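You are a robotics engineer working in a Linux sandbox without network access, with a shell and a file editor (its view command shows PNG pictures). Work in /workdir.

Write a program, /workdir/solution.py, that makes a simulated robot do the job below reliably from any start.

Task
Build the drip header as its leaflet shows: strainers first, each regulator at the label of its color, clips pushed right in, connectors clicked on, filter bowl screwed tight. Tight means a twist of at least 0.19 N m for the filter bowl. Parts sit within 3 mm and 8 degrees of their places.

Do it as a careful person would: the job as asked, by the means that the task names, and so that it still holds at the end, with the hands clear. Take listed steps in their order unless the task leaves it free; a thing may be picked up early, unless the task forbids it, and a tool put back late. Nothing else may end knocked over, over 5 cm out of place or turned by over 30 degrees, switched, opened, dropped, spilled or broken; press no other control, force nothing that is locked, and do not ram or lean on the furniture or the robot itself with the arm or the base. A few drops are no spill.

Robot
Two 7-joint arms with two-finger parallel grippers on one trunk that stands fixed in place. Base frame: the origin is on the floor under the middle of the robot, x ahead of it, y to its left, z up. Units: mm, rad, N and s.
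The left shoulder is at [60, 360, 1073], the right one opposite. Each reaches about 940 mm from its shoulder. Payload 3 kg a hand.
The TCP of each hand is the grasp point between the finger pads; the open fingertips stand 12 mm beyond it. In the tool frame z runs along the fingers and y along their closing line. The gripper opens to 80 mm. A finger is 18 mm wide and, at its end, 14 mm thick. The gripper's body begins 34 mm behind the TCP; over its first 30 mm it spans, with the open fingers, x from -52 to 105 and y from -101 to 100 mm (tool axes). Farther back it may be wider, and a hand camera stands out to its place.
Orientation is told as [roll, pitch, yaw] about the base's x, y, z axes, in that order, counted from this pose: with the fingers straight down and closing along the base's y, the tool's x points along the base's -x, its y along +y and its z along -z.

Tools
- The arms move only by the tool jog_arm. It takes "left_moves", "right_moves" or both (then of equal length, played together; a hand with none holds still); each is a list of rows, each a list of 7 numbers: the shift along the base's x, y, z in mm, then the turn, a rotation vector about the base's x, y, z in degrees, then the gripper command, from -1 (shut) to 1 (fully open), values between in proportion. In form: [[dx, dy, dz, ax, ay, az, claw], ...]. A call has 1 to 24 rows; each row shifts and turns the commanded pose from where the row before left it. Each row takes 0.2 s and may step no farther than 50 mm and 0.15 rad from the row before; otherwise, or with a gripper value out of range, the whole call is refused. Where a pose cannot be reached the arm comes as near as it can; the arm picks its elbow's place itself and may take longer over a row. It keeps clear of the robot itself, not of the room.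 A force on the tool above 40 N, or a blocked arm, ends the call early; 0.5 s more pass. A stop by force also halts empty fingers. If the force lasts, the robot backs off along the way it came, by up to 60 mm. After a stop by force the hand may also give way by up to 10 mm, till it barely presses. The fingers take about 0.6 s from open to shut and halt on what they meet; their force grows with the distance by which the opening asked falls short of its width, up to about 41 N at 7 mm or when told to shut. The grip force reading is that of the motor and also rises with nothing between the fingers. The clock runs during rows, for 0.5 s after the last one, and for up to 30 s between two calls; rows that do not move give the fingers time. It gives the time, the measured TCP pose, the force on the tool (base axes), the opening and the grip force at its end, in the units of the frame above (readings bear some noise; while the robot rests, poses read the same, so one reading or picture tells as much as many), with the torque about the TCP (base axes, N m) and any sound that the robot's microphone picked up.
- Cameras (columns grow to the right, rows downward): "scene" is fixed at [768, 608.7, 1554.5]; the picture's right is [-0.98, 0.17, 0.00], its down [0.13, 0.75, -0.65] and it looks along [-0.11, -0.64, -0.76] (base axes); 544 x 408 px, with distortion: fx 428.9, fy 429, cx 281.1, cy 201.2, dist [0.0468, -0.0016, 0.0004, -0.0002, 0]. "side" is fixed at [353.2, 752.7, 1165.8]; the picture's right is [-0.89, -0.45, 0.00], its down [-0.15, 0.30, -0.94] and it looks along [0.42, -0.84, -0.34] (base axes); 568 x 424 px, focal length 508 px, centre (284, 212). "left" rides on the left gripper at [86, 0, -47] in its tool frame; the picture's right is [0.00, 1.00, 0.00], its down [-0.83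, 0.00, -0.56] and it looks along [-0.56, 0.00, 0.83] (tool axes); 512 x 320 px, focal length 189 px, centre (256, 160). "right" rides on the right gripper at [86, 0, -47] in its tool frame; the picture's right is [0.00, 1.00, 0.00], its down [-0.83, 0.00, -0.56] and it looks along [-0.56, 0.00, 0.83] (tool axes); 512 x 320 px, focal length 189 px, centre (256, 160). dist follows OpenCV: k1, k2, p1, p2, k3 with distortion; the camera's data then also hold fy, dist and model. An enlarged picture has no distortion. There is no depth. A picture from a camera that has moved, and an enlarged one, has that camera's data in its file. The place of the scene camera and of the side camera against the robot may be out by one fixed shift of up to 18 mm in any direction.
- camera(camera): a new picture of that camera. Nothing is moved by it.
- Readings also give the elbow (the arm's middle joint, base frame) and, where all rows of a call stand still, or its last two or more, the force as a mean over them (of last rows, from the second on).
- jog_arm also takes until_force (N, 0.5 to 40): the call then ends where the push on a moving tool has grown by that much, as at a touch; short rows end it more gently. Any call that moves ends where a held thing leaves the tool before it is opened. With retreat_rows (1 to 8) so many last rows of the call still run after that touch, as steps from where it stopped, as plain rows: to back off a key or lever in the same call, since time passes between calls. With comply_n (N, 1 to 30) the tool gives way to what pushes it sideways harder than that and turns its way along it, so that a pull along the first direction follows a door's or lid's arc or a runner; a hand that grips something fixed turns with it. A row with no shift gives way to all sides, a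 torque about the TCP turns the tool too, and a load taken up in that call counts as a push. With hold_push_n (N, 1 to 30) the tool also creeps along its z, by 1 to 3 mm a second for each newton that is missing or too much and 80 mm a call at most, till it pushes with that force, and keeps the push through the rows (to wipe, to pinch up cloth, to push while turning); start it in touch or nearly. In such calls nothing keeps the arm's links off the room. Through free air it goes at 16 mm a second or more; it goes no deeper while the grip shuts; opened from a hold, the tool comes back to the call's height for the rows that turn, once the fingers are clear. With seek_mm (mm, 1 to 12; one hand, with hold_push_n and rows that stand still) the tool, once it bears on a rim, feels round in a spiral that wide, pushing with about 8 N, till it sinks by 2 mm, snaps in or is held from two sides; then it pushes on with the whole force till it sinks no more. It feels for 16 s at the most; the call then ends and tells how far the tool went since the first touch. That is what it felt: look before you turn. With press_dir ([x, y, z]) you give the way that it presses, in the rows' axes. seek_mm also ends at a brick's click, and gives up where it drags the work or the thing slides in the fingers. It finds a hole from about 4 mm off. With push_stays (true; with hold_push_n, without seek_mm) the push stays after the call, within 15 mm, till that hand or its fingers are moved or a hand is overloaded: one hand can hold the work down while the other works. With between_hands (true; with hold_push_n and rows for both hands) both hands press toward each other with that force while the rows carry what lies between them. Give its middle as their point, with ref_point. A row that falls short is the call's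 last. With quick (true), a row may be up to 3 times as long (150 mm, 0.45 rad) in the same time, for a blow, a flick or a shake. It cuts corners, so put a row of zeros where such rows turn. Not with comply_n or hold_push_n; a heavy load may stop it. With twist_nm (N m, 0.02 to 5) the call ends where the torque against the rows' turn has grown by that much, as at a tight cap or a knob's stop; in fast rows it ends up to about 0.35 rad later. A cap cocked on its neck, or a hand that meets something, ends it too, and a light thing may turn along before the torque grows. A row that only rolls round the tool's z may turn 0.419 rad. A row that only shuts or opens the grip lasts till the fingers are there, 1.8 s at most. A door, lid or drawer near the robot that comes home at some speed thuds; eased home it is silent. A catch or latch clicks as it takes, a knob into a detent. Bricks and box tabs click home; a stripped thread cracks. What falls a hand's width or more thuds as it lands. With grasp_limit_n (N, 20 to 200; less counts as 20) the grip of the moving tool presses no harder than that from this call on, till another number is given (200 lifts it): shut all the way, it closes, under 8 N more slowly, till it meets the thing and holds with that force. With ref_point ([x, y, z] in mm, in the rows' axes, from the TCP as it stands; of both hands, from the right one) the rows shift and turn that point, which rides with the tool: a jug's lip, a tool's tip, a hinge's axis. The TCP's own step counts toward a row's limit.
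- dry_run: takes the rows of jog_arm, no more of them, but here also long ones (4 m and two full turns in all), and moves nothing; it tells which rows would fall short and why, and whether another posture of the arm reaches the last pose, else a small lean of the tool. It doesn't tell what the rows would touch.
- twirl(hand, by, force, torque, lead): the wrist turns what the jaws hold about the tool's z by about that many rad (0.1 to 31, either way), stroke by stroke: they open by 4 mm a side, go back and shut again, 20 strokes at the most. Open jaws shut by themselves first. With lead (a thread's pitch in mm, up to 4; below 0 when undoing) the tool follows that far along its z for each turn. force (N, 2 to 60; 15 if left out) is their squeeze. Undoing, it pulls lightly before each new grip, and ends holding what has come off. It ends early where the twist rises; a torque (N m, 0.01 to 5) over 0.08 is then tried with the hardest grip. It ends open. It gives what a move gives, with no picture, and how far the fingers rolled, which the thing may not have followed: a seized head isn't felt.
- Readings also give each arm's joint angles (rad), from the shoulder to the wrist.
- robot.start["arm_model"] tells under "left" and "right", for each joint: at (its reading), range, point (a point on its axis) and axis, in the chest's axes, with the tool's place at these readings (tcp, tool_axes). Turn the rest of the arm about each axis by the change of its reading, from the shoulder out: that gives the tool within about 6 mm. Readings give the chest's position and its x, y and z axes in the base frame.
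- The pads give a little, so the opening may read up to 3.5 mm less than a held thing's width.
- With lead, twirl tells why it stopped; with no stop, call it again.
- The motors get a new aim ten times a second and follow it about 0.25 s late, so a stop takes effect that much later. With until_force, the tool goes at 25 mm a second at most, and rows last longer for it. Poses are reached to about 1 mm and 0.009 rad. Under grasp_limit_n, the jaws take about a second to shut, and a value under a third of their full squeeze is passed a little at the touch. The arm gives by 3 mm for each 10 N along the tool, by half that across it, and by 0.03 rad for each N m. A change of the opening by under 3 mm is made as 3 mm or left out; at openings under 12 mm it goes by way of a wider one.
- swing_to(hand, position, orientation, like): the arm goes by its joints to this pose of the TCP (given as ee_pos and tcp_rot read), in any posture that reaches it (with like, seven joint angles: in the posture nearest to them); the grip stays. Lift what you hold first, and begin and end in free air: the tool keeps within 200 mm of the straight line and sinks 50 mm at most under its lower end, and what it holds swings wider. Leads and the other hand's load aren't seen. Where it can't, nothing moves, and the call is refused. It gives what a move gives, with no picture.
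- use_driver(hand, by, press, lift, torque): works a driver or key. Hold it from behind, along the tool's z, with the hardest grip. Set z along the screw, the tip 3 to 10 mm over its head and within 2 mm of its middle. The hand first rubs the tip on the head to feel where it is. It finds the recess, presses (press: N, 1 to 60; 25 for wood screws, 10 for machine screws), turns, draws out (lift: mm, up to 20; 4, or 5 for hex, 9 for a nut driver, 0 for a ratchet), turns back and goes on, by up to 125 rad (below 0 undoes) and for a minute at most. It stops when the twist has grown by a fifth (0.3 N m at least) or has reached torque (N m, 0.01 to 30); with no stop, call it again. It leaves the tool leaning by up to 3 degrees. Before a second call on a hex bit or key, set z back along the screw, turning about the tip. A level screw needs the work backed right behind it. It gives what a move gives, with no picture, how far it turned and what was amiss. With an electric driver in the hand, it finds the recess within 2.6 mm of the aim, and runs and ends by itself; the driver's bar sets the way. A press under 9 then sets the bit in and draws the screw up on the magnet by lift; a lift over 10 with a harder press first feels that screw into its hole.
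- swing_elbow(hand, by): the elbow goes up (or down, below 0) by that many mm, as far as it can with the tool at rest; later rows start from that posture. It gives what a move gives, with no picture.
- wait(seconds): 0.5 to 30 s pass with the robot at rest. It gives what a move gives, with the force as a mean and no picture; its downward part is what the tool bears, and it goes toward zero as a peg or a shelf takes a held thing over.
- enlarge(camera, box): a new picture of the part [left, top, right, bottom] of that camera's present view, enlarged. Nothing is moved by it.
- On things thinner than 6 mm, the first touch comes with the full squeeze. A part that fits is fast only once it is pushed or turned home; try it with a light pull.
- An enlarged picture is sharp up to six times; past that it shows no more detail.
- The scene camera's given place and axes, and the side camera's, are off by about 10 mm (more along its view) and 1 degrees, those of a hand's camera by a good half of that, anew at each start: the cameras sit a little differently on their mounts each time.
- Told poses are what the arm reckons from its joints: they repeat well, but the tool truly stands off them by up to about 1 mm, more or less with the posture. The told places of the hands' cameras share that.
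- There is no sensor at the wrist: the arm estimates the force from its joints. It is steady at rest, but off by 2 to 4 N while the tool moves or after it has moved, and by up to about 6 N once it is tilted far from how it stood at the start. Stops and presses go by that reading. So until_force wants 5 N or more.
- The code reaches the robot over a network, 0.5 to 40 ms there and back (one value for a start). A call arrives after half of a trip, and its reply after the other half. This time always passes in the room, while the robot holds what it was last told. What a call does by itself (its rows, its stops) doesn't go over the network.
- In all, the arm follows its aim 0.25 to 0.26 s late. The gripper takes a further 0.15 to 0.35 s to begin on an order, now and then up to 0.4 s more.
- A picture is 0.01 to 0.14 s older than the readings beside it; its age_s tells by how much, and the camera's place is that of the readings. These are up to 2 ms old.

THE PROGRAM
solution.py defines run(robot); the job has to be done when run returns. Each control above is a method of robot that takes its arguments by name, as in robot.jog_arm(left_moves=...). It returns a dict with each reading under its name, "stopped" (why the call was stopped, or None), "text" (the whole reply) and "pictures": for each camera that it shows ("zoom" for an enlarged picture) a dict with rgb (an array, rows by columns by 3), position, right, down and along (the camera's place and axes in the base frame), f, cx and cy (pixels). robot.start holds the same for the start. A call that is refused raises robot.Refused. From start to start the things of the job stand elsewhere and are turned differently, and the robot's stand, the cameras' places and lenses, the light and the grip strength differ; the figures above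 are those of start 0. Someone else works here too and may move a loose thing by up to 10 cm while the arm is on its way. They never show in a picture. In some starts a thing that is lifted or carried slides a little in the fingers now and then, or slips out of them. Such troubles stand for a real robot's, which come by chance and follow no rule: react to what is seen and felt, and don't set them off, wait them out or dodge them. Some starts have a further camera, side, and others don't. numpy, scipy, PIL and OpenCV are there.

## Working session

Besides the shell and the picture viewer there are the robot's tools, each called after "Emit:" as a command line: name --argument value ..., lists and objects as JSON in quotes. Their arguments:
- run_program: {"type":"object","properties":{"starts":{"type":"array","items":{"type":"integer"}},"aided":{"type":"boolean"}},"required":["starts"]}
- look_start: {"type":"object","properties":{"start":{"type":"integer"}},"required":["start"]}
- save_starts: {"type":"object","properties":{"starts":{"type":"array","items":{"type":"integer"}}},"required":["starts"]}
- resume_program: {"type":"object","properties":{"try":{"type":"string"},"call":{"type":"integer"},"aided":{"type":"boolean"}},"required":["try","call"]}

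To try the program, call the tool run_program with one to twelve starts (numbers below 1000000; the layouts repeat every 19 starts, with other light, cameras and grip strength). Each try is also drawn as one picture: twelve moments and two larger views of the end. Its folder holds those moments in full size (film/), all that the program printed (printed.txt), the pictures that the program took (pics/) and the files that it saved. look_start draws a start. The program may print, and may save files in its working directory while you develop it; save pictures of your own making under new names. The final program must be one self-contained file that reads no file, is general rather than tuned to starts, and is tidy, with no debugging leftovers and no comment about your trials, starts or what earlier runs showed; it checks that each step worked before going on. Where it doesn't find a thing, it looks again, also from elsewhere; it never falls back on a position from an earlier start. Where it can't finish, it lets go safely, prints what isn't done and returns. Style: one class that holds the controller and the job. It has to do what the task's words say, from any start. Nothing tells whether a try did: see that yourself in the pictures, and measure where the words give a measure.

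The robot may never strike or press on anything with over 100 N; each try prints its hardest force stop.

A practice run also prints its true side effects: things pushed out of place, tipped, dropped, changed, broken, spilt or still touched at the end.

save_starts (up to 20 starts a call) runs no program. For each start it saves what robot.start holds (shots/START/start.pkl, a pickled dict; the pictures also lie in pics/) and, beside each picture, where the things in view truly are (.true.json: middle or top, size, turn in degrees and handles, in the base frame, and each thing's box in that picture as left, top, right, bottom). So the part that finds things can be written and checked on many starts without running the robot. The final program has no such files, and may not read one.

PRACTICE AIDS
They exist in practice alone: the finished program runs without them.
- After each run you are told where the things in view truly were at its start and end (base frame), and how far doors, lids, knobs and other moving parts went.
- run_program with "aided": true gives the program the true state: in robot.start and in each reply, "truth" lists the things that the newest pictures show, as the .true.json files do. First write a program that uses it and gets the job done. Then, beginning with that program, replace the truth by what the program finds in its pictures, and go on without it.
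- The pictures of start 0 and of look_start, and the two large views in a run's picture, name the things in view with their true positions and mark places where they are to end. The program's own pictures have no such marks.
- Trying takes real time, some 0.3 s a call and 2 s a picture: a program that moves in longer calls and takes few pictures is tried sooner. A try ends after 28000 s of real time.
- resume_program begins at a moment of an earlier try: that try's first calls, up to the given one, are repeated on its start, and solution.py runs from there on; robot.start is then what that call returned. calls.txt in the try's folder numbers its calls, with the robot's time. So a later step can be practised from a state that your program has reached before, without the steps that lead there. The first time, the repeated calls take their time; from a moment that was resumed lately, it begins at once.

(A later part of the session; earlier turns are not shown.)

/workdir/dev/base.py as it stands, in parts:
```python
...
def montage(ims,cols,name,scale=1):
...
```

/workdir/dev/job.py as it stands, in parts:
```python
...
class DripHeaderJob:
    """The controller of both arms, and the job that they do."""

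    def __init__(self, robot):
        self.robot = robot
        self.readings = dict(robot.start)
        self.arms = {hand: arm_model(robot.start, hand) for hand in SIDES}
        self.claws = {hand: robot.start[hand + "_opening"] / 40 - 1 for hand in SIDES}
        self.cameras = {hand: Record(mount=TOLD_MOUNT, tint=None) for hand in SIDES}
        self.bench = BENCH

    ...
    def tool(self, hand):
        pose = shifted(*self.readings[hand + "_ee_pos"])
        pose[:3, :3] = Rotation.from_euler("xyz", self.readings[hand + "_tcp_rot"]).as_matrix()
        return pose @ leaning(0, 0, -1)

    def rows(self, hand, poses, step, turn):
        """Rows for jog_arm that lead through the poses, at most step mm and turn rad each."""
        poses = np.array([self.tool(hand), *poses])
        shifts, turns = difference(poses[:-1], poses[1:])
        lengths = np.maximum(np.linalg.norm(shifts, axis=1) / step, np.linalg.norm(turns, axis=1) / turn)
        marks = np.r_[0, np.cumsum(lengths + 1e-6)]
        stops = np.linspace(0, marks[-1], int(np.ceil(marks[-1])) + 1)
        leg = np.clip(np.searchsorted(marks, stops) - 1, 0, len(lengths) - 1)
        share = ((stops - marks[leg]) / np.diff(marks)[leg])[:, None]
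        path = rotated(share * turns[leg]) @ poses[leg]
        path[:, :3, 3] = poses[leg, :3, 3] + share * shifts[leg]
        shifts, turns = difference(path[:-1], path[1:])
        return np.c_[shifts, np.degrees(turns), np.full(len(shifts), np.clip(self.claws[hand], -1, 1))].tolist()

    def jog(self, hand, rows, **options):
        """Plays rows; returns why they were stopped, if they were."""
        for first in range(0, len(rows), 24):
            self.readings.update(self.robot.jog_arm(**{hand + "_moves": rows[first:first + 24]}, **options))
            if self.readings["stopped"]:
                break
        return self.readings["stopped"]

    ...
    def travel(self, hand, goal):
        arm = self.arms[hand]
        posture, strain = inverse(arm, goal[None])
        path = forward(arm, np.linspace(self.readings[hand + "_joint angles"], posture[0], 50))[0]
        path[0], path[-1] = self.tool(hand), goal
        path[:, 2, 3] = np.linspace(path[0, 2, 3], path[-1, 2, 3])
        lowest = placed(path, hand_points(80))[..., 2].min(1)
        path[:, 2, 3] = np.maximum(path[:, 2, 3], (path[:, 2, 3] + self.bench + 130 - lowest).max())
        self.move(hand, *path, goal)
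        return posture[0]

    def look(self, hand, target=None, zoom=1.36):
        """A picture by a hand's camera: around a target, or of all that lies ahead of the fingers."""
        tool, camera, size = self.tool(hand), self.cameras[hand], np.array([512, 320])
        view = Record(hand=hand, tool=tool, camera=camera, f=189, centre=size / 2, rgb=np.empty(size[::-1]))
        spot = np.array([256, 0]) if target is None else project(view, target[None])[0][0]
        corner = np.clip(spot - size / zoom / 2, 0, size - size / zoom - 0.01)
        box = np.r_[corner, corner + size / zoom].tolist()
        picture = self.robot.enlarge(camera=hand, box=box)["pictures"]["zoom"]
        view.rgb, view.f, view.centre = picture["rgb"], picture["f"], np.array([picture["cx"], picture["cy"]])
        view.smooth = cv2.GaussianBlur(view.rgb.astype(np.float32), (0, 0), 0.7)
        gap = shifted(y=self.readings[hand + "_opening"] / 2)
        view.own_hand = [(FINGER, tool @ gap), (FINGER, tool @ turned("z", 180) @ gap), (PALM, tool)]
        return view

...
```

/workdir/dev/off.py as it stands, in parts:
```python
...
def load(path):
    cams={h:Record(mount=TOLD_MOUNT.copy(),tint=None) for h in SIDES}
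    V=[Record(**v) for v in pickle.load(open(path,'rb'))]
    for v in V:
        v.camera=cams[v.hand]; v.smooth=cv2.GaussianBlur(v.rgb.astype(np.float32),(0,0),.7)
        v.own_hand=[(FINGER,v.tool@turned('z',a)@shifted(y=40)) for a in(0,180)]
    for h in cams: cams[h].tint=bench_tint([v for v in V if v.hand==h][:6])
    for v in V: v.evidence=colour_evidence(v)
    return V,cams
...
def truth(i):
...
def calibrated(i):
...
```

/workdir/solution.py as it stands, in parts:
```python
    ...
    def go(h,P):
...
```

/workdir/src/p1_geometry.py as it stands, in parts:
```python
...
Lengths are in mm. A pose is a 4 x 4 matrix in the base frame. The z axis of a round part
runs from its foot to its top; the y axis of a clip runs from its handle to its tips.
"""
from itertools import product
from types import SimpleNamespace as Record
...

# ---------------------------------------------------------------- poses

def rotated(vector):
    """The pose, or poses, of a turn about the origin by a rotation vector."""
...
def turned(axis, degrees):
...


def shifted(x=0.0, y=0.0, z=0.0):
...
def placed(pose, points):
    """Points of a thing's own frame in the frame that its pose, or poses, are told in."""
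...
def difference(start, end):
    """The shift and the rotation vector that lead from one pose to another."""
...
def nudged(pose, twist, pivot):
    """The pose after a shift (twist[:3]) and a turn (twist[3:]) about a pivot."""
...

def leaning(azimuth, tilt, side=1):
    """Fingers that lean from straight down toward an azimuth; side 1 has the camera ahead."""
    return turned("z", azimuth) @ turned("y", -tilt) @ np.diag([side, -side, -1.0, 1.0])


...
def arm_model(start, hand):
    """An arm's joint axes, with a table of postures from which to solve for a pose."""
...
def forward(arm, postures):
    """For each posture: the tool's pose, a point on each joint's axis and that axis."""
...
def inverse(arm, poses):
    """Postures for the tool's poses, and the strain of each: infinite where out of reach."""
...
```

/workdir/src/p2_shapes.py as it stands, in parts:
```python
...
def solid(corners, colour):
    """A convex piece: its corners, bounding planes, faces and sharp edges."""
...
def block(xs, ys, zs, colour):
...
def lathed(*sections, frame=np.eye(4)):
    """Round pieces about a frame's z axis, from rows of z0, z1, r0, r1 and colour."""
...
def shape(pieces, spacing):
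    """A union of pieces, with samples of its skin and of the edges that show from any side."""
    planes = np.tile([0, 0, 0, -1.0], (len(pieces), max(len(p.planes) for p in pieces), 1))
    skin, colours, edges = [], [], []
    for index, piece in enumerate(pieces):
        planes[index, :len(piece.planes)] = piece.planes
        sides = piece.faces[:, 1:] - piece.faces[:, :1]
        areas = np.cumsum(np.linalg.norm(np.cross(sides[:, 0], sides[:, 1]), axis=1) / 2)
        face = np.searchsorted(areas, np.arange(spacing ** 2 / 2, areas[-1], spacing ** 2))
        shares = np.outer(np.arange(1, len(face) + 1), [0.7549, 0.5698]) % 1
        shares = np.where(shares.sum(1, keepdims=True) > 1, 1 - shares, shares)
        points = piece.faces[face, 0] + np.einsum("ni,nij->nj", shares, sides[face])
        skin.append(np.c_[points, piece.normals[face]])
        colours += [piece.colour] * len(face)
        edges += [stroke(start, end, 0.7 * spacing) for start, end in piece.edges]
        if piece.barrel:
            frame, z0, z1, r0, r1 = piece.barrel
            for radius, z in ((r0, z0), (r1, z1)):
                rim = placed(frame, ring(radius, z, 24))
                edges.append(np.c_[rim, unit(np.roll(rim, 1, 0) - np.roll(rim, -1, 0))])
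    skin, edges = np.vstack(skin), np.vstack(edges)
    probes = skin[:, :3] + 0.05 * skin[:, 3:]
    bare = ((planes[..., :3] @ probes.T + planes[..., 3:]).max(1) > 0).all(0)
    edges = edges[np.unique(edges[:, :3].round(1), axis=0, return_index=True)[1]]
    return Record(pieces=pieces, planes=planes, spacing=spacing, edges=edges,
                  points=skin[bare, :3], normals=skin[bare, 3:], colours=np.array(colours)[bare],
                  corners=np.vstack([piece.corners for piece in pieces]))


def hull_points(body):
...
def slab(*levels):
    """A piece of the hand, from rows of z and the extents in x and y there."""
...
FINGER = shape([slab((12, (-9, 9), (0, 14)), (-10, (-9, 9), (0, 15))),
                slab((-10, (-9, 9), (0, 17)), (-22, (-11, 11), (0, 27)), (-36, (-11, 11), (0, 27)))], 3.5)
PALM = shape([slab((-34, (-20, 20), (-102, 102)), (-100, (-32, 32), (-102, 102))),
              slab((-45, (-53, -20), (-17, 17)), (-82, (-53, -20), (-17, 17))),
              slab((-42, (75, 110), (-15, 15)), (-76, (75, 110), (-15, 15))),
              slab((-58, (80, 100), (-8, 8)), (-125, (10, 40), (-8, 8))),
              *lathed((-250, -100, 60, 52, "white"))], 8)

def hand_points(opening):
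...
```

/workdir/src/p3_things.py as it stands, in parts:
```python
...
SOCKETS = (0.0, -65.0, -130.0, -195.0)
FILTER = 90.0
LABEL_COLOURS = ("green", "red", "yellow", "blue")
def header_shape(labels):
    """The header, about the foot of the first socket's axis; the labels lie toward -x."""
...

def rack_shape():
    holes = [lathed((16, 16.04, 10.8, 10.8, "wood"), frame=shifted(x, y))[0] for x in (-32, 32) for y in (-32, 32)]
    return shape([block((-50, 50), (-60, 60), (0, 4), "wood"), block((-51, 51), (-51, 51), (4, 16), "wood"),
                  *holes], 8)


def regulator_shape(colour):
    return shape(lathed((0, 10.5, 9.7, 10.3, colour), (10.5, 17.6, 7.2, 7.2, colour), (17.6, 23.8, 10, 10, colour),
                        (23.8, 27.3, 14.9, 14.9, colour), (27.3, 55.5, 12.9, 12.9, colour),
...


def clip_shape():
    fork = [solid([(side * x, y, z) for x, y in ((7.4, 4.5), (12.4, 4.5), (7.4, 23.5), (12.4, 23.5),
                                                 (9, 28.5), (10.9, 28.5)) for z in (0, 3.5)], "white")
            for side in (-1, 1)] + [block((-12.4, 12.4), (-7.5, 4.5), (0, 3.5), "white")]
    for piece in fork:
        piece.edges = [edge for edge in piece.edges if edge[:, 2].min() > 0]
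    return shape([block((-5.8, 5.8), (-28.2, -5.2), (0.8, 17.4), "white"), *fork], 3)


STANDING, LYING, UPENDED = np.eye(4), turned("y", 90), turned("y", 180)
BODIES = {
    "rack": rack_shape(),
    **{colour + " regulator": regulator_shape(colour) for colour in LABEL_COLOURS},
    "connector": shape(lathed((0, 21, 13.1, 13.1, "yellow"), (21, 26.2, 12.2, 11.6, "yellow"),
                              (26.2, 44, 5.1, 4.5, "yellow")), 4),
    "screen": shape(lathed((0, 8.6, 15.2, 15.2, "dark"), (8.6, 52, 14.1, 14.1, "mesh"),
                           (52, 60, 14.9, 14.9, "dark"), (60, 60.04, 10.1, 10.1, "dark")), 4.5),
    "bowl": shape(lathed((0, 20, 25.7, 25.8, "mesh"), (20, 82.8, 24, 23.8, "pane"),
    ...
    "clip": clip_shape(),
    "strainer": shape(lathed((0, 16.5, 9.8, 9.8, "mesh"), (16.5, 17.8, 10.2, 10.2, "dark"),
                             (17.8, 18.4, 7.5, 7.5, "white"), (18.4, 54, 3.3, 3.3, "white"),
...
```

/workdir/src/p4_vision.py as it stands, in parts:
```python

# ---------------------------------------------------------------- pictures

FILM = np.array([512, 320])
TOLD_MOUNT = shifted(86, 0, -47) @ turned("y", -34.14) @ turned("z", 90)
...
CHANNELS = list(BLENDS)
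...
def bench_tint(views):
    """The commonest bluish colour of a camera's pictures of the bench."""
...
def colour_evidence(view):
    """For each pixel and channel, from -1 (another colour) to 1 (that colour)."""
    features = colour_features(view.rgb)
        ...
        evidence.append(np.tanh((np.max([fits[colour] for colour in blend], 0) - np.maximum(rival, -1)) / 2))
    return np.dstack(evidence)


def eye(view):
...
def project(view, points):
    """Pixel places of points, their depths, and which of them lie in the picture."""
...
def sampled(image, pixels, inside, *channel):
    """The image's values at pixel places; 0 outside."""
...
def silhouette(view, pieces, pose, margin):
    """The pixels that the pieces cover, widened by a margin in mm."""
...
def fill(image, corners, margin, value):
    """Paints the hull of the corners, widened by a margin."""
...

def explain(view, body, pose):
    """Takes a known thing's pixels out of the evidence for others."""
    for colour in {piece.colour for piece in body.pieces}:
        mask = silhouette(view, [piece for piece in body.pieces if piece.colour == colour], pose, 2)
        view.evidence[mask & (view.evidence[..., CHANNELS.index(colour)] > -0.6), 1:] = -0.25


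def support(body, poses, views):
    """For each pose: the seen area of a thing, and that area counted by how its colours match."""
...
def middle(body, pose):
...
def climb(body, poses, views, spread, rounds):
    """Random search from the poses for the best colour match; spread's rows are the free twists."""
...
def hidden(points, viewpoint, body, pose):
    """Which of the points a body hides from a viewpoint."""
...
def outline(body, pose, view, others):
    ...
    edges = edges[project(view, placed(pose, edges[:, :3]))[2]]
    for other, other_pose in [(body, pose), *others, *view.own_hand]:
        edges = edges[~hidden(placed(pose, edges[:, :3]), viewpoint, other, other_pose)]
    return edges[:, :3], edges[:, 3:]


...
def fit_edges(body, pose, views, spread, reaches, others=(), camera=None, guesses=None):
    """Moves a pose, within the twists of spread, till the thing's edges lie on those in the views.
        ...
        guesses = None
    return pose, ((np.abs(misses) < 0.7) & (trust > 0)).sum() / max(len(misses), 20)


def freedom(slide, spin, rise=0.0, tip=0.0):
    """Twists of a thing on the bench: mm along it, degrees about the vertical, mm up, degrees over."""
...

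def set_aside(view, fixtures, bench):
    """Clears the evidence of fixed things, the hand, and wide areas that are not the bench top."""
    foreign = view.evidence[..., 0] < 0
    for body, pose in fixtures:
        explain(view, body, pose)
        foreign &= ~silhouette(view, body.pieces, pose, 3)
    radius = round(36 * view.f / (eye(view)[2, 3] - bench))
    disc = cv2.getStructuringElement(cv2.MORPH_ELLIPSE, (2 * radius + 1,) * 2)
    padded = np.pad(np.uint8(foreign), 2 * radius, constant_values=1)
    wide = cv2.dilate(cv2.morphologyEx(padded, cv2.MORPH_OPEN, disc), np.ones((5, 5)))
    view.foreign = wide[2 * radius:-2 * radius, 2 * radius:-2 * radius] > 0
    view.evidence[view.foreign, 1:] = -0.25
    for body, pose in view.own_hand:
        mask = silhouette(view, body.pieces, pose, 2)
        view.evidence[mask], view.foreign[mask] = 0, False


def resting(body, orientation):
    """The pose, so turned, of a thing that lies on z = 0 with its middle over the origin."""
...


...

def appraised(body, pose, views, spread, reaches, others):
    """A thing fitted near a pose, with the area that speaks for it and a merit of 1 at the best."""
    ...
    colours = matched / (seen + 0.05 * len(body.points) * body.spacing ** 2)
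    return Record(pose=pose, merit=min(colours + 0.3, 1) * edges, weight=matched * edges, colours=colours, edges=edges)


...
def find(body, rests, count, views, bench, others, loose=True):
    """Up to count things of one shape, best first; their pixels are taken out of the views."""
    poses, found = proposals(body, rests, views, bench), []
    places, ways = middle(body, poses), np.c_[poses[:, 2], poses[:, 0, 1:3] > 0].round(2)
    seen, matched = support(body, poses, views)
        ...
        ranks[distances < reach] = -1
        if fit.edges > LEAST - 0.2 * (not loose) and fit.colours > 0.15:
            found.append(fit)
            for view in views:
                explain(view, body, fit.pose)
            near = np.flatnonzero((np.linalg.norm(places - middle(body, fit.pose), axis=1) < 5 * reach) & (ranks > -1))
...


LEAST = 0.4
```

```bash
cd /workdir; python3 - <<'E'
s=open('src/p1_geometry.py').read()
s=s.replace("the y axis of a clip runs","the x axis of a clip runs")
s=s.replace('''# ---------------------------------------------------------------- poses
''','''def require(condition, trouble):
    if not condition:
        raise RuntimeError(trouble)


# ---------------------------------------------------------------- poses
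''')
s=s.replace('''def leaning(''','''def apart(start, end):
    """The distance in mm and the angle in degrees between two poses."""
    shift, turn = difference(start, end)
    return np.linalg.norm(shift), np.degrees(np.linalg.norm(turn))


def leaning(''')
open('src/p1_geometry.py','w').write(s)

s=open('src/p2_shapes.py').read()
s=s.replace('''                  corners=np.vstack([piece.corners for piece in pieces]))''','''                  corners=np.vstack([piece.corners for piece in pieces]),
                  round=all(piece.barrel for piece in pieces))''')
s=s.replace('*lathed((-250, -100, 60, 52, "white"))]','*lathed((-300, -100, 66, 52, "white"))]')
open('src/p2_shapes.py','w').write(s)

s=open('src/p3_things.py').read()
old=s[s.index('def clip_shape'):s.index('STANDING, LYING')]
new='''def clip_shape():
    fork = [solid([(x, side * y, z) for x, y in ((4.5, 7.4), (4.5, 12.4), (23.5, 7.4), (23.5, 12.4),
                                                 (28.5, 9), (28.5, 10.9)) for z in (0, 3.5)], "white")
            for side in (-1, 1)] + [block((-7.5, 4.5), (-12.4, 12.4), (0, 3.5), "white")]
    for piece in fork:
        piece.edges = [edge for edge in piece.edges if edge[:, 2].min() > 0]
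    return shape([block((-28.2, -5.2), (-5.8, 5.8), (0.8, 17.4), "white"), *fork], 3)


def grips(*spots, tilts=(0, 20, 35, 45, 55, 65, 90)):
    """Ways to hold a part, from rows of the TCP's x and z on it, its width there and a cost."""
    return [Record(pose=shifted(x, 0, z) @ leaning(0, tilt, side), width=width, opening=width + 14,
                   cost=cost + 0.5 * (side < 0) + (min(tilt, 65) / 40 - 1) ** 2)
            for x, z, width, cost in spots for tilt in tilts for side in (1, -1)]


'''
s=s.replace(old,new)
old=s[s.index('STANDING, LYING'):]
new='''STANDING, LYING = np.eye(4), turned("y", 90)
DOWN, AHEAD = np.array([0, 0, -1.0]), np.array([1.0, 0, 0])
RACK = rack_shape()

# seat: a part's place against its socket or the filter; way: the direction in which it goes in.
# In mm before the seat - clear: still free; entered: past the rim; short: let go. push: N that drive it home.
KINDS = {
    **{colour + " regulator": Record(
        body=regulator_shape(colour), rests=[STANDING, LYING], grips=grips((-3.5, 46, 25.8, 0), (0, 69, 14.6, 3)),
        seat=(0, 63), way=DOWN, clear=52, entered=19, short=0, push=20) for colour in LABEL_COLOURS},
    "connector": Record(
        body=shape(lathed((0, 21, 13.1, 13.1, "yellow"), (21, 26.2, 12.2, 11.6, "yellow"),
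                          (26.2, 44, 5.1, 4.5, "yellow")), 4),
        rests=[STANDING, LYING], grips=grips((-3.5, 17, 26.2, 0)),
        seat=(0, 119), way=DOWN, clear=32, entered=14, short=0, push=26),
    "screen": Record(
        body=shape(lathed((0, 8.6, 15.2, 15.2, "dark"), (8.6, 52, 14.1, 14.1, "mesh"),
                          (52, 60, 14.9, 14.9, "dark"), (60, 60.04, 10.1, 10.1, "dark")), 4.5),
        rests=[STANDING, LYING], grips=grips((-2, 45, 29, 0)),
        seat=(0, 68), way=DOWN, clear=28, entered=10, short=0, push=10),
    "bowl": Record(
        body=shape(lathed((0, 20, 25.7, 25.8, "mesh"), (20, 82.8, 24, 23.8, "pane"),
                          (82.8, 85.5, 23.8, 21.3, "glass")), 7),
        rests=[STANDING, LYING], grips=grips((0, 68, 48, 0)),
        seat=(0, 62.4), way=DOWN, clear=78, entered=3, short=0, push=0),
    "clip": Record(
        body=clip_shape(), rests=[STANDING], grips=grips((-22, 16.8, 11.6, 0)),
        seat=(-12, 77.2), way=AHEAD, clear=42, entered=24, short=0, push=22),
    "strainer": Record(
        body=shape(lathed((0, 16.5, 9.8, 9.8, "mesh"), (16.5, 17.8, 10.2, 10.2, "dark"),
                          (17.8, 18.4, 7.5, 7.5, "white"), (18.4, 54, 3.3, 3.3, "white"),
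                          (54, 58.2, 3.3, 2.1, "white")), 3),
        rests=[STANDING, LYING], grips=grips((0, 55, 6.6, 0), (-7, 55, 6.6, 2)),
        seat=(0, 44), way=DOWN, clear=55, entered=10, short=6, push=0),
}


def thing(name, pose):
    return Record(name=name, kind=KINDS[name], body=KINDS[name].body, pose=pose)
'''
s=s.replace(old,new); open('src/p3_things.py','w').write(s)

open('src/p5_room.py','w').write('''

# ---------------------------------------------------------------- room for the hands

MAP_ORIGIN, MAP_SIZE = np.array([350, -750]), (850, 1500)


def relief(terrain, things):
    """The height of the bench and all that stands on it, in cells of a millimetre."""
    layer = np.zeros_like(terrain)
    pieces = [placed(each.pose, piece.corners) for each in things for piece in each.body.pieces]
    for corners in sorted(pieces, key=lambda corners: corners[:, 2].max()):
        fill(layer, (corners[:, :2] - MAP_ORIGIN)[:, ::-1], 0, corners[:, 2].max())
    return np.maximum(terrain, layer)


def widened(heights, margin):
    outline = cv2.MORPH_ELLIPSE if margin < 10 else cv2.MORPH_RECT
    return cv2.dilate(heights, cv2.getStructuringElement(outline, (2 * margin + 1,) * 2))


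def under(heights, points):
    """A map's values under points."""
    cells = np.clip((points[..., :2] - np.float32(MAP_ORIGIN)).astype(np.int32), 0, np.subtract(MAP_SIZE, 1))
    return heights[cells[..., 0], cells[..., 1]]


def overlap(heights, points):
    """How deep the deepest of the points lies in a relief."""
    return (under(heights, points) - points[..., 2]).max(-1)


def chart(views, bench):
    """Where the views show bare bench, and a terrain that rises steeply over whatever stands behind that."""
    x, y = np.meshgrid(*(np.arange(0, size, 5) + start for size, start in zip(MAP_SIZE, MAP_ORIGIN)), indexing="ij")
    points = np.stack([x, y, np.full(x.shape, bench)], -1)
    votes = sum(sampled(view.bare, *project(view, points)[::2]) for view in views)
    bare = cv2.morphologyEx(np.uint8(votes > 0), cv2.MORPH_CLOSE, np.ones((3, 3))) > 0
    depths = np.cumsum(np.cumsum(~bare & (np.cumsum(bare, 0) > 20), 0) > 0, 0)
    rises = cv2.dilate(np.float32(np.minimum(10 * depths + 20 * (depths > 0), 290)), np.ones((1, 13)))
    return tuple(np.kron(cells, np.ones((5, 5))).astype(np.float32) for cells in (bare, bench + rises))


def spins(body, poses):
    """For each pose, the poses that a part cannot be told from; the first has a level y axis."""
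    if not body.round:
        return poses[:, None]
    level = np.degrees(np.arctan2(poses[:, 2, 1], poses[:, 2, 0])) * (np.abs(poses[:, 2, 2]) < 0.995)
    return poses[:, None] @ turned("z", (level[:, None] + np.arange(0, 360, 10)).ravel()).reshape(len(poses), -1, 4, 4)


def crowding(reliefs, tools, opening):
    """The cost of the hand's nearness to things, from reliefs of growing margin; infinite in the first."""
    points, costs = np.float32(hand_points(opening)), []
    for some in np.array_split(np.float32(tools), len(tools) // 200 + 1):
        touches = overlap(reliefs, placed(some, points))
        costs.append(np.where(touches[:, 0] > -0.8, np.inf, (touches[:, 1:] > -0.8) @ (3, 1)))
    return np.concatenate(costs)
''')
E
cat > src/p9_job.py <<'E'


# ---------------------------------------------------------------- the job

SIDES = {"left": 1, "right": -1}
BENCH = 740.0
STATIONS = ((585, 460), (745, 460), (745, 280), (745, 90), (585, 90), (585, 280))
OUTLOOKS = ((-15, 12, -1), (-65, 10, -1), (30, 10, -1), (-15, 35, -1), (-45, 45, 1))
NUDGES = ((0, 0), (0, 0), (1.5, 0), (-1.5, 0), (0, 1.5), (0, -1.5))


class DripHeaderJob:
    """The controller of both arms, and the job that they do."""

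    def __init__(self, robot):
        self.robot = robot
        self.readings = dict(robot.start)
        self.arms = {hand: arm_model(robot.start, hand) for hand in SIDES}
        self.openings = {hand: robot.start[hand + "_opening"] for hand in SIDES}
        self.cameras = {hand: Record(mount=TOLD_MOUNT, tint=None) for hand in SIDES}
        self.unparked = set(SIDES)
        self.bench = BENCH
        self.terrain, self.bare = np.full(MAP_SIZE, BENCH + 100, np.float32), None
        self.header, self.headers = None, {}
        self.fixed, self.loose, self.places = [], [], []
        self.held = None

    # ------------------------------------------------------------ motion

    def tool(self, hand):
        pose = shifted(*self.readings[hand + "_ee_pos"])
        pose[:3, :3] = Rotation.from_euler("xyz", self.readings[hand + "_tcp_rot"]).as_matrix()
        return pose @ leaning(0, 0, -1)

    def rows(self, hand, poses, step, turn):
        """Rows for jog_arm that lead through the poses, at most step mm and turn rad each."""
        poses = np.array([self.tool(hand), *poses])
        shifts, turns = difference(poses[:-1], poses[1:])
        lengths = np.maximum(np.linalg.norm(shifts, axis=1) / step, np.linalg.norm(turns, axis=1) / turn)
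        marks = np.r_[0, np.cumsum(lengths + 1e-6)]
        stops = np.linspace(0, marks[-1], int(np.ceil(marks[-1])) + 1)
        leg = np.clip(np.searchsorted(marks, stops) - 1, 0, len(lengths) - 1)
        share = ((stops - marks[leg]) / np.diff(marks)[leg])[:, None]
        path = rotated(share * turns[leg]) @ poses[leg]
        path[:, :3, 3] = poses[leg, :3, 3] + share * shifts[leg]
        shifts, turns = difference(path[:-1], path[1:])
        return np.c_[shifts, np.degrees(turns), np.full(len(shifts), self.rest(hand)[0][6])].tolist()

    def rest(self, hand, count=1):
        return [[0.0] * 6 + [float(np.clip(self.openings[hand] / 40 - 1, -1, 1))]] * count

    def jog(self, hand, rows, **options):
        """Plays rows; returns why they were stopped, if they were."""
        for first in range(0, len(rows), 24):
            self.readings.update(self.robot.jog_arm(**{hand + "_moves": rows[first:first + 24]}, **options))
            if self.readings["stopped"]:
                break
        return self.readings["stopped"]

    def move(self, hand, *poses, step=40, within=3.0):
        """Goes through free air by way of the poses."""
        for _ in range(3):
            stop = self.jog(hand, self.rows(hand, poses, step, 0.14) + self.rest(hand))
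            require(not stop, f"the {hand} arm was stopped: {stop}")
            distance, angle = apart(self.tool(hand), poses[-1])
            if distance < within and angle < within:
                return
            poses = poses[-1:]
        require(distance < 4 and angle < 4, f"the {hand} arm fell short")

    def press(self, hand, goal, force):
        """Goes slowly toward a pose till the push has grown by a force; returns whether it has."""
        step = max(1.5, apart(self.tool(hand), goal)[0] / 21)
        return bool(self.jog(hand, self.rows(hand, [goal], step, 0.03) + self.rest(hand, 2), until_force=force))

    def set_opening(self, hand, opening):
        self.openings[hand] = opening
        self.jog(hand, self.rest(hand, 4))

    def travel(self, hand, goal):
        """Takes a hand up, over everything along the way of its joints, and down to a pose."""
        self.park(*(self.unparked - {hand}) if hand not in self.unparked else ())
        self.unparked.add(hand)
        arm, start = self.arms[hand], self.tool(hand)
        posture = inverse(arm, goal[None])[0][0]
        path = forward(arm, np.linspace(self.readings[hand + "_joint angles"], posture, 50))[0]
        path[0], path[-1] = start, goal
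        bulk = hand_points(max(self.readings[hand + "_opening"], self.openings[hand]))
        if self.held and self.held.hand == hand:
            bulk = np.r_[bulk, placed(self.held.pose, self.held.body.corners)]
        heights = widened(relief(self.terrain, self.fixed + self.loose), 20)
        level = (path[:, 2, 3] + overlap(heights, placed(path, bulk))).max() + 18
        path[:, 2, 3] = np.maximum(np.linspace(start[2, 3], goal[2, 3], len(path)), level)
        if level > start[2, 3] + 1:
            self.move(hand, path[0])
        self.move(hand, *path[1:])
        if level > goal[2, 3] + 1:
            self.move(hand, goal)

    def park(self, *hands):
        for hand in sorted(hands):
            self.travel(hand, shifted(430, 520 * SIDES[hand], 1060) @ leaning(0, 20, -1))
            self.unparked.remove(hand)

    # ------------------------------------------------------------ sight

    def look(self, hand, target=None, zoom=1.36):
        """A picture by a hand's camera: around a target, or of all that lies ahead of the fingers."""
        tool, camera = self.tool(hand), self.cameras[hand]
        view = Record(hand=hand, tool=tool, camera=camera, f=189, centre=FILM / 2)
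        spot = np.array([256, 0]) if target is None else project(view, target[None])[0][0]
        corner = np.clip(spot - FILM / zoom / 2, 0, FILM - FILM / zoom - 0.01)
        box = np.r_[corner, corner + FILM / zoom].tolist()
        picture = self.robot.enlarge(camera=hand, box=box)["pictures"]["zoom"]
        view.rgb, view.f, view.centre = picture["rgb"], picture["f"], np.array([picture["cx"], picture["cy"]])
        view.smooth = cv2.GaussianBlur(view.rgb.astype(np.float32), (0, 0), 0.7)
        gap = shifted(y=self.readings[hand + "_opening"] / 2)
        view.own_hand = [Record(body=FINGER, pose=tool @ gap), Record(body=FINGER, pose=tool @ turned("z", 180) @ gap),
                         Record(body=PALM, pose=tool)]
        if camera.tint is not None:
            view.evidence = colour_evidence(view)
        return view

    def vantage(self, hand, target, orientation, distances):
        """A free pose of the tool, so turned, whose camera looks at a target from the first distance that will do."""
        camera = orientation @ self.cameras[hand].mount
        poses = shifted(*(target - np.outer(distances, camera[:3, 2]) - camera[:3, 3]).T) @ orientation
        heights = widened(relief(self.terrain, self.fixed + self.loose), 20)
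        fit = (inverse(self.arms[hand], poses)[1] < 4) & (overlap(heights, placed(poses, hand_points(80))) < -10)
        return poses[fit.argmax()] if fit.any() else None

    def scan(self, lean=0):
        """Pictures of the whole bench from above, each hand taking its own side."""
        views = []
        for hand, side in SIDES.items():
            self.openings[hand] = 80
            for x, y in STATIONS:
                self.travel(hand, shifted(x, side * (y - lean), 953 + lean) @ leaning(-10 * side * (y > 400), 34))
                views.append(self.look(hand))
        return views

    def find_header(self, views):
        """Finds the header, fits each hand's camera to it, and reads the colours of its labels."""
        body = header_shape(["label"] * len(SOCKETS))
        x, y, yaw = (axis.ravel() for axis in np.meshgrid(range(650, 1000, 30), range(-250, 400, 40), (-20, 0, 20)))
        middle_views = [view for view in views if abs(view.tool[1, 3]) < 350]
        rough = climb(body, shifted(x, y, BENCH) @ turned("z", yaw), middle_views, freedom(20, 8), 8)
        close = []
        for hand, side in SIDES.items():
            target = placed(rough, np.array([[-10, np.clip(100 * side - rough[1, 3], -150, 20), 50]]))[0]
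            own = [view for view in views if view.hand == hand and support(body, rough[None], [view])[0][0] > 12000]
            for azimuth, tilt, camera_side in OUTLOOKS:
                pose = self.vantage(hand, target, leaning(side * azimuth, tilt, camera_side), range(230, 400, 20))
                if pose is not None:
                    self.travel(hand, pose)
                    own.append(self.look(hand, target, 2))
            guesses = [climb(body, rough[None], [view], freedom(8, 0), 7) for view in own]
            self.headers[hand], edges = fit_edges(body, rough, own, freedom(10, 2, 10),
                                                  (3, 3, 2.5, 2, 2, 1.5, 1.5, 1, 1), (), self.cameras[hand], guesses)
            log("header", hand, len(own), self.headers[hand][:3, 3], edges)
            require(edges > 0.5, "the header was not found")
            close += own
        left, right = self.headers.values()
        pose = nudged(left, np.hstack(difference(left, right)) / 2, left[:3, 3])
        labels = max(permutations(LABEL_COLOURS), key=lambda order: sum(
            sampled(view.evidence, *project(view, placed(pose, label_points(y)))[::2], CHANNELS.index(colour)).sum()
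            for view in close for y, colour in zip(SOCKETS, order)))
        self.header, self.bench = Record(name="header", body=header_shape(labels), pose=pose), pose[2, 3]
        steps = [[("strainer", y) for y in SOCKETS], [(label + " regulator", y) for label, y in zip(labels, SOCKETS)],
                 [("clip", y) for y in SOCKETS], [("connector", y) for y in SOCKETS],
                 [("screen", FILTER)], [("bowl", FILTER)]]
        self.places = [Record(name=name, step=number, seat=shifted(KINDS[name].seat[0], y, KINDS[name].seat[1]))
                       for number, step in enumerate(steps) for name, y in step]
        self.fixed = [self.header]
        log(labels)

    def get_bearings(self):
        self.park(*SIDES)
        views = self.scan()
        for hand, camera in self.cameras.items():
            camera.tint = bench_tint([view for view in views if view.hand == hand])
        for view in views:
            view.evidence = colour_evidence(view)
        self.find_header(views)
        for view in views:
            explain(view, self.header)
        for fit in find(RACK, [STANDING], 1, views, self.bench, self.fixed, loose=False):
            self.fixed.append(Record(name="rack", body=RACK, pose=fit.pose))
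        self.take_stock(views)

    def take_stock(self, views):
        """Finds every part that is still to be mounted, and the room that the hands have."""
        for view in views:
            set_aside(view, self.fixed, self.bench)
        self.bare, self.terrain = chart(views, self.bench)
        self.loose = []
        for name, kind in KINDS.items():
            count = sum(place.name == name for place in self.places)
            if count:
                fits = find(kind.body, kind.rests, count, views, self.bench, self.fixed + self.loose)
                self.loose += [thing(name, fit.pose) for fit in fits]
                log(name, count, *[f"{middle(kind.body, f.pose).round()} {f.pose[2, 2]:.2f} {f.colours:.2f}/{f.edges:.2f}" for f in fits])

    def others(self, skipped):
        return [each for each in self.fixed + self.loose if each is not skipped]

    # ------------------------------------------------------------ plans

    def reliefs(self, skipped=None):
        heights = relief(self.terrain, self.others(skipped))
        return np.dstack([widened(heights, margin) for margin in (1, 4, 8)])

    def holds(self, kind, poses, reliefs, grips=None):
        """For each pose of a part, each hand and each grip: the least cost of holding it there, and the tool's pose."""
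        grips = kind.grips if grips is None else grips
        tools = spins(kind.body, poses)[:, None] @ np.array([grip.pose for grip in grips])[:, None]
        costs = np.where((np.abs(tools[..., 2, 1]) < 0.15) & (tools[..., 2, 2] < -0.3), 0, np.inf)
        for index, grip in enumerate(grips):
            some = np.isfinite(costs[:, index])
            costs[:, index][some] += crowding(reliefs, tools[:, index][some], grip.opening) + grip.cost / 2
        some, costs = np.isfinite(costs), np.stack([costs] * len(SIDES), 1)
        for index, arm in enumerate(self.arms.values()):
            if some.any():
                costs[:, index][some] += inverse(arm, tools[some])[1]
        best = costs.argmin(-1)
        return costs.min(-1), tools[np.arange(len(poses))[:, None, None], np.arange(len(grips)), best]

    def spare_poses(self, kind, near, skipped):
        """Poses in which a part can rest on the bare bench, well away from all else."""
        free = (self.bare > 0) & (relief(self.terrain, self.others(skipped)) < self.bench + 1)
        room = cv2.distanceTransform(np.uint8(free), cv2.DIST_L2, 3)[::20, ::20]
        spots = np.argwhere(room > 0) * 20 + MAP_ORIGIN
        ranks = np.linalg.norm(spots - near[:2], axis=1) - 8 * np.minimum(room[room > 0], 70)
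        chosen = []
        for spot in spots[np.argsort(ranks)]:
            if len(chosen) < 12 and all(np.linalg.norm(spot - other) > 55 for other in chosen):
                chosen.append(spot)
        ways = np.concatenate([yawed(kind.body, rest, 30) for rest in kind.rests])
        return (shifted(*np.transpose(chosen), self.bench)[:, None] @ ways).reshape(-1, 4, 4)

    def errand(self, part, picks, drops, targets, place=None, onward=0):
        """The cheapest way to take a part to one of the targets, given the holds at both ends."""
        costs = picks[0] + drops[0] + onward
        target, arm, grip = np.unravel_index(costs.argmin(), costs.shape)
        return Record(cost=costs.min(), part=part, hand=list(SIDES)[arm], grip=part.kind.grips[grip], place=place,
                      pick=picks[1][0, arm, grip], drop=drops[1][target, arm, grip], target=targets[target])

    def plan(self, places):
        """The next errand: a part straight to the most awkward of the places, else to where it can be taken anew."""
        reliefs, wishes = self.reliefs(), []
        for place in places:
            kind = KINDS[place.name]
            target = self.header.pose @ place.seat @ shifted(*-kind.short * kind.way)
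            wishes.append((place, target[None], self.holds(kind, target[None], reliefs)))
        wishes.sort(key=lambda wish: -np.sort(wish[2][0].min(1).ravel())[:4].clip(max=20).sum())
        parts = [part for part in self.loose if part.name in {place.name for place in places}]
        picks = [self.holds(part.kind, part.pose[None], self.reliefs(part)) for part in parts]
        for place, target, drops in wishes:
            fitting = [(part, pick) for part, pick in zip(parts, picks) if part.name == place.name]
            errands = [self.errand(part, pick, drops, target, place) for part, pick in fitting]
            for part, pick in sorted(fitting, key=lambda pair: pair[1][0].min()):
                if min(errand.cost for errand in errands) > 9 and np.isfinite(pick[0].min() + drops[0].min()):
                    spare = self.spare_poses(part.kind, (part.pose + target[0])[:3, 3] / 2, part)
                    stays = self.holds(part.kind, spare, self.reliefs(part))
                    onward = (stays[0] + drops[0]).min((1, 2), keepdims=True)
                    errands.append(self.errand(part, pick, stays, spare, onward=onward + 2))
            if errands and np.isfinite(min(errand.cost for errand in errands)):
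                return min(errands, key=lambda errand: errand.cost)
        raise RuntimeError(f"no {places[0].name} was found that can be taken to its place")
E
python3 - <<'E'
s=open('/workdir/src/p4_vision.py').read()
s=s.replace('''def explain(view, body, pose):
    """Takes a known thing's pixels out of the evidence for others."""
    for colour in {piece.colour for piece in body.pieces}:
        mask = silhouette(view, [piece for piece in body.pieces if piece.colour == colour], pose, 2)''','''def explain(view, known):
    """Takes a known thing's pixels out of the evidence for others."""
    for colour in sorted({piece.colour for piece in known.body.pieces}):
        mask = silhouette(view, [piece for piece in known.body.pieces if piece.colour == colour], known.pose, 2)''')
s=s.replace('''    for other, other_pose in [(body, pose), *others, *view.own_hand]:
        edges = edges[~hidden(placed(pose, edges[:, :3]), viewpoint, other, other_pose)]''','''    for other in [Record(body=body, pose=pose), *view.own_hand, *others]:
        edges = edges[~hidden(placed(pose, edges[:, :3]), viewpoint, other.body, other.pose)]''')
s=s.replace("((np.abs(misses) < 0.7) & (trust > 0))","((np.abs(misses) < 0.4 + 0.08 * body.spacing) & (trust > 0))")
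old=s[s.index('def set_aside'):s.index('def resting')]
new='''def set_aside(view, fixtures, bench):
    """Clears the evidence of fixed things and of wide areas that are not the bench top; marks the rest as bare."""
    foreign = view.evidence[..., 0] < 0
    for fixture in fixtures:
        explain(view, fixture)
        foreign &= ~silhouette(view, fixture.body.pieces, fixture.pose, 3)
    radius = round(36 * view.f / (eye(view)[2, 3] - bench))
    disc = cv2.getStructuringElement(cv2.MORPH_ELLIPSE, (2 * radius + 1,) * 2)
    padded = np.pad(np.uint8(foreign), 2 * radius, constant_values=1)
    wide = cv2.dilate(cv2.morphologyEx(padded, cv2.MORPH_OPEN, disc), np.ones((5, 5)))
    wide = wide[2 * radius:-2 * radius, 2 * radius:-2 * radius] > 0
    view.evidence[wide, 1:] = -0.25
    view.bare = ~wide & view.open


'''
s=s.replace(old,new)
s=s.replace('''    return np.dstack(evidence)
''','''    return np.dstack(evidence) * view.open[..., None]
''')
old=s[s.index('def resting'):s.index('def appraised')]
new='''def yawed(body, rest, step):
    """The poses of a thing that rests in one way on z = 0, with its middle over the origin."""
    pose = shifted(*-middle(body, rest)[:2], -placed(rest, body.corners)[:, 2].min()) @ rest
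    return turned("z", np.arange(0, 360, 360 if body.round and abs(rest[2, 2]) > 0.99 else step)) @ pose


def proposals(body, rests, views, bench):
    """Poses of a thing, in each way it can rest, wherever the views show one of its colours."""
    step, poses = 1.6 * body.spacing, []
    channels = [CHANNELS.index(colour) for colour in set(body.colours)]
    tinted = [view.evidence[..., channels].max(2) for view in views]
    x, y = (axis.ravel() for axis in np.meshgrid(np.arange(470, 1050, step), np.arange(-680, 680, step)))
    for rest in rests:
        ways = shifted(z=bench) @ yawed(body, rest, 20)
        points = np.c_[x, y, np.full(len(x), middle(body, ways[0])[2])]
        votes = sum(sampled(image, *project(view, points)[::2]) for view, image in zip(views, tinted))
        poses += [shifted(x[votes > 0.5], y[votes > 0.5]) @ way for way in ways]
    return np.concatenate(poses)


'''
s=s.replace(old,new)
s=s.replace("Record(pose=pose, merit=min(colours + 0.3, 1) * edges, weight=matched * edges, colours=colours, edges=edges)","Record(body=body, pose=pose, weight=matched * edges, colours=colours, edges=edges)")
s=s.replace("explain(view, body, fit.pose)","explain(view, fit)")
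s=s.replace("LEAST - 0.2 * (not loose)","(0.42 if loose else 0.25)").replace('''

LEAST = 0.4
''','')
s=s.replace("np.c_[poses[:, 2], poses[:, 0, 1:3] > 0].round(2)","np.c_[poses[:, 2], poses[:, 0, :3] > 0.01].round(2)")
open('/workdir/src/p4_vision.py','w').write(s)
s=open('/workdir/src/p3_things.py').read()
s=s.replace('''def rack_shape''','''def label_points(y):
    return np.array(list(product(range(-55, -38, 4), y + np.arange(-24, 25, 4), [18.4])))


def rack_shape''')
open('/workdir/src/p3_things.py','w').write(s)
s=open('/workdir/src/p1_geometry.py').read()
s=s.replace("import product","import permutations, product")
s=s.replace('''def require(''','''def log(*words):
    np.set_printoptions(precision=2, suppress=True, linewidth=200)
    print(*[round(float(w), 2) if isinstance(w, (float, np.floating)) else w for w in words])


def require(''')
open('/workdir/src/p1_geometry.py','w').write(s)
s=open('/workdir/src/p9_job.py').read()
s=s.replace('''        if camera.tint is not None:
            view.evidence''','''        view.open = ~np.any([silhouette(view, each.body.pieces, each.pose, 1) for each in view.own_hand], 0)
        if camera.tint is not None:
            view.evidence''')
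open('/workdir/src/p9_job.py','w').write(s)
s=open('/workdir/dev/off.py').read()
s=s.replace("v.own_hand=[(FINGER,v.tool@turned('z',a)@shifted(y=40)) for a in(0,180)]","v.own_hand=[Record(body=FINGER,pose=v.tool@turned('z',a)@shifted(y=40)) for a in(0,180)]+[Record(body=PALM,pose=v.tool)]; v.open=~np.any([silhouette(v,e.body.pieces,e.pose,1) for e in v.own_hand],0)")
open('/workdir/dev/off.py','w').write(s)
E
cat > /tmp/t9.py <<'E'
# offline stock taking -> data/w{i}.pkl
from off import *
from multiprocessing import Pool
def fake(i):
    st=pickle.load(open(f'/workdir/shots/{i}/start.pkl','rb')); return DripHeaderJob(Record(start=st))
def places(j,labels=LABEL_COLOURS):
    steps = [[("strainer", y) for y in SOCKETS], [(label + " regulator", y) for label, y in zip(labels, SOCKETS)],[("clip", y) for y in SOCKETS], [("connector", y) for y in SOCKETS],[("screen", FILTER)], [("bowl", FILTER)]]
    j.places = [Record(name=name, step=number, seat=shifted(KINDS[name].seat[0], y, KINDS[name].seat[1])) for number, step in enumerate(steps) for name, y in step]
def one(i):
    job.log=lambda *a:None
    j=fake(i); V,P=calibrated(i); V=V[:12]; j.header=Record(name='header',body=header_shape(LABEL_COLOURS),pose=P); j.bench=P[2,3]; j.fixed=[j.header]; places(j)
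    for v in V: explain(v,j.header)
    for f in find(RACK,[STANDING],1,V,j.bench,j.fixed,loose=False): j.fixed.append(Record(name='rack',body=RACK,pose=f.pose))
    j.take_stock(V); T=truth(i); e=[]
    for p in j.loose:
        d=min([np.linalg.norm(middle(p.body,p.pose)-t['centre']) for t in T if all(w in t['name'] for w in p.name.split())]+[999]); e.append(round(d) if d<30 else p.name[:4])
    pickle.dump(dict(fixed=[(f.name,f.pose) for f in j.fixed],loose=[(f.name,f.pose) for f in j.loose],bare=j.bare[::5,::5],terrain=j.terrain[::5,::5]),open(f'/workdir/data/w{i}.pkl','wb'))
    return f'{i} {len(j.fixed)} {len(j.loose)} {e}'
def world(i):
    j=fake(i); w=pickle.load(open(f'/workdir/data/w{i}.pkl','rb')); places(j)
    j.fixed=[Record(name=n,pose=p,body=header_shape(LABEL_COLOURS) if n=='header' else RACK) for n,p in w['fixed']]; j.header=j.fixed[0]; j.bench=j.header.pose[2,3]
    j.loose=[thing(n,p) for n,p in w['loose']]; j.bare,j.terrain=(np.kron(w[k],np.ones((5,5))).astype(np.float32) for k in('bare','terrain')); return j
if __name__=='__main__':
  with Pool(2) as p:
    for r in p.imap(one,[int(a) for a in sys.argv[1:]] or range(19)): print(r)
  ims=[]
  for i in range(19):
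    j=world(i); h=relief(j.terrain,j.fixed+j.loose)-j.bench; im=cv2.applyColorMap(np.uint8(np.clip(np.sqrt(np.maximum(h,0))*15,0,255)),cv2.COLORMAP_TURBO)[...,::-1].copy(); im[(j.bare==0)&(h<1)]=0; ims.append(im[::-4,::-4])
  montage(ims,4,'/tmp/a.png')
E
cp /tmp/t9.py dev/stock.py; dev/py dev/stock.py
```

```text
0 1 0 []
1 1 0 []
2 1 0 []
3 1 0 []
4 1 0 []
5 1 0 []
6 1 10 [1, 'bowl', 1, 1, 1, 1, 1, 1, 0, 1]
7 1 0 []
8 1 0 []
9 2 13 [1, 1, 1, 1, 2, 3, 1, 'conn', 3, 2, 2, 3, 3]
10 1 0 []
11 1 8 [1, 0, 'bowl', 1, 1, 1, 1, 1]
12 1 0 []
13 1 0 []
14 1 0 []
15 1 0 []
16 2 13 [1, 1, 1, 0, 1, 1, 1, 'conn', 1, 1, 1, 1, 1]
17 1 0 []
18 1 0 []
```

```bash
cd /workdir; python3 - <<'E'
s=open('src/p2_shapes.py').read()
old=s[s.index('PALM = '):]
new='''PALM = shape([slab((-34, (-20, 20), (-102, 102)), (-100, (-32, 32), (-102, 102)))], 8)
WRIST = shape([slab((-45, (-53, -20), (-17, 17)), (-82, (-53, -20), (-17, 17))),
               slab((-42, (75, 110), (-15, 15)), (-76, (75, 110), (-15, 15))),
               slab((-58, (80, 100), (-8, 8)), (-125, (10, 40), (-8, 8))),
               *lathed((-300, -100, 66, 52, "white"))], 12)


def hand_points(opening):
    finger = hull_points(FINGER) + (0, opening / 2, 0)
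    return np.r_[finger, finger * (1, -1, 1), hull_points(PALM), hull_points(WRIST)]
'''
s=s.replace(old,new); open('src/p2_shapes.py','w').write(s)
E
dev/py dev/stock.py
```

```text
0 2 18 [1, 1, 0, 1, 'conn', 1, 1, 1, 0, 'bowl', 1, 1, 0, 0, 0, 1, 0, 1]
1 2 18 [1, 0, 0, 1, 'conn', 1, 1, 1, 0, 'bowl', 0, 1, 1, 1, 1, 1, 1, 1]
2 2 18 [1, 1, 1, 1, 1, 'conn', 1, 1, 1, 'bowl', 1, 0, 0, 1, 1, 1, 1, 0]
3 2 18 [2, 2, 2, 1, 2, 'conn', 2, 1, 1, 'bowl', 1, 1, 1, 1, 1, 1, 0, 1]
4 2 18 [0, 1, 1, 2, 2, 1, 'conn', 1, 0, 'bowl', 0, 0, 1, 1, 1, 1, 1, 1]
5 2 18 [0, 0, 0, 0, 0, 1, 2, 'conn', 2, 'bowl', 1, 1, 0, 1, 2, 2, 1, 1]
6 2 18 [1, 1, 1, 1, 1, 1, 'conn', 1, 1, 'bowl', 0, 0, 1, 1, 1, 1, 0, 1]
7 2 18 [1, 1, 2, 1, 1, 1, 'conn', 2, 1, 'bowl', 1, 2, 1, 1, 1, 1, 1, 1]
8 2 15 [1, 1, 1, 1, 'conn', 1, 2, 1, 1, 'bowl', 1, 0, 0, 1, 1]
9 2 18 [1, 1, 1, 1, 1, 3, 1, 'conn', 3, 'bowl', 3, 2, 3, 2, 2, 2, 2, 2]
10 2 18 [2, 2, 1, 1, 'conn', 1, 1, 2, 1, 'bowl', 1, 1, 0, 1, 0, 1, 0, 0]
11 2 15 [1, 1, 1, 1, 0, 2, 1, 'conn', 0, 'bowl', 1, 1, 1, 0, 1]
12 2 17 [1, 1, 2, 1, 1, 1, 'conn', 1, 1, 'bowl', 1, 0, 1, 0, 1, 1, 1]
13 2 18 [3, 2, 2, 2, 2, 'conn', 2, 2, 1, 'bowl', 1, 1, 1, 1, 1, 0, 1, 1]
14 2 18 [2, 1, 2, 1, 'conn', 1, 1, 1, 1, 'bowl', 1, 1, 1, 0, 1, 1, 1, 1]
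15 2 18 [2, 1, 2, 1, 1, 1, 1, 'conn', 1, 'bowl', 1, 2, 1, 1, 2, 2, 'stra', 1]
16 2 18 [1, 1, 1, 0, 0, 1, 1, 'conn', 1, 'bowl', 1, 0, 1, 1, 1, 1, 1, 2]
17 2 18 [1, 1, 0, 1, 'conn', 1, 0, 1, 1, 'bowl', 0, 0, 1, 1, 1, 1, 2, 3]
18 2 18 [4, 2, 2, 2, 2, 2, 'conn', 2, 1, 'bowl', 0, 2, 2, 2, 1, 1, 1, 1]
```

```bash
cd /workdir; cat > /tmp/t10.py <<'E'
from stock import *
s0=job.settle
def s1(body,poses,*a):
    f=s0(body,poses,*a)
    if body is KINDS[sys.argv[2]].body: print(middle(body,poses[0]).round(),middle(body,f.pose).round(),f.pose[2,2].round(2),round(f.colours,2),round(f.edges,2))
    return f
job.settle=s1
print(one(int(sys.argv[1])))
E
for i in 8 15; do dev/py /tmp/t10.py $i strainer; done
```

```text
[676. 328. 769.] [677. 329. 770.] 1.0 0.54 0.77
[580. 621. 750.] [569. 622. 751.] 0.0 0.56 0.37
[ 571. -622.  750.] [ 570. -630.  738.] -0.17 0.64 0.26
[ 571. -622.  750.] [ 570. -630.  738.] -0.17 0.64 0.26
[580. 621. 750.] [569. 622. 751.] 0.0 0.56 0.37
[580. 621. 750.] [569. 622. 751.] 0.0 0.56 0.37
[ 571. -622.  750.] [ 570. -630.  738.] -0.17 0.64 0.26
[ 571. -622.  750.] [ 570. -630.  738.] -0.17 0.64 0.26
[580. 621. 750.] [569. 622. 751.] 0.0 0.56 0.37
[ 571. -622.  750.] [ 570. -630.  738.] -0.17 0.64 0.26
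8 2 15 [1, 1, 1, 1, 'conn', 1, 2, 1, 1, 'bowl', 1, 0, 0, 1, 1]
[638. 530. 769.] [638. 529. 768.] 1.0 0.55 0.81
[724. 213. 769.] [723. 211. 768.] 1.0 0.66 0.78
[576. 616. 750.] [575. 616. 750.] 0.0 0.53 0.37
[576. 616. 750.] [575. 616. 750.] 0.0 0.53 0.37
[576. 621. 750.] [575. 618. 750.] 0.0 0.53 0.43
[744. 342. 769.] [746. 341. 768.] 1.0 0.56 0.84
15 2 18 [2, 1, 2, 1, 1, 1, 1, 'conn', 1, 'bowl', 1, 2, 1, 1, 2, 2, 'stra', 1]
```

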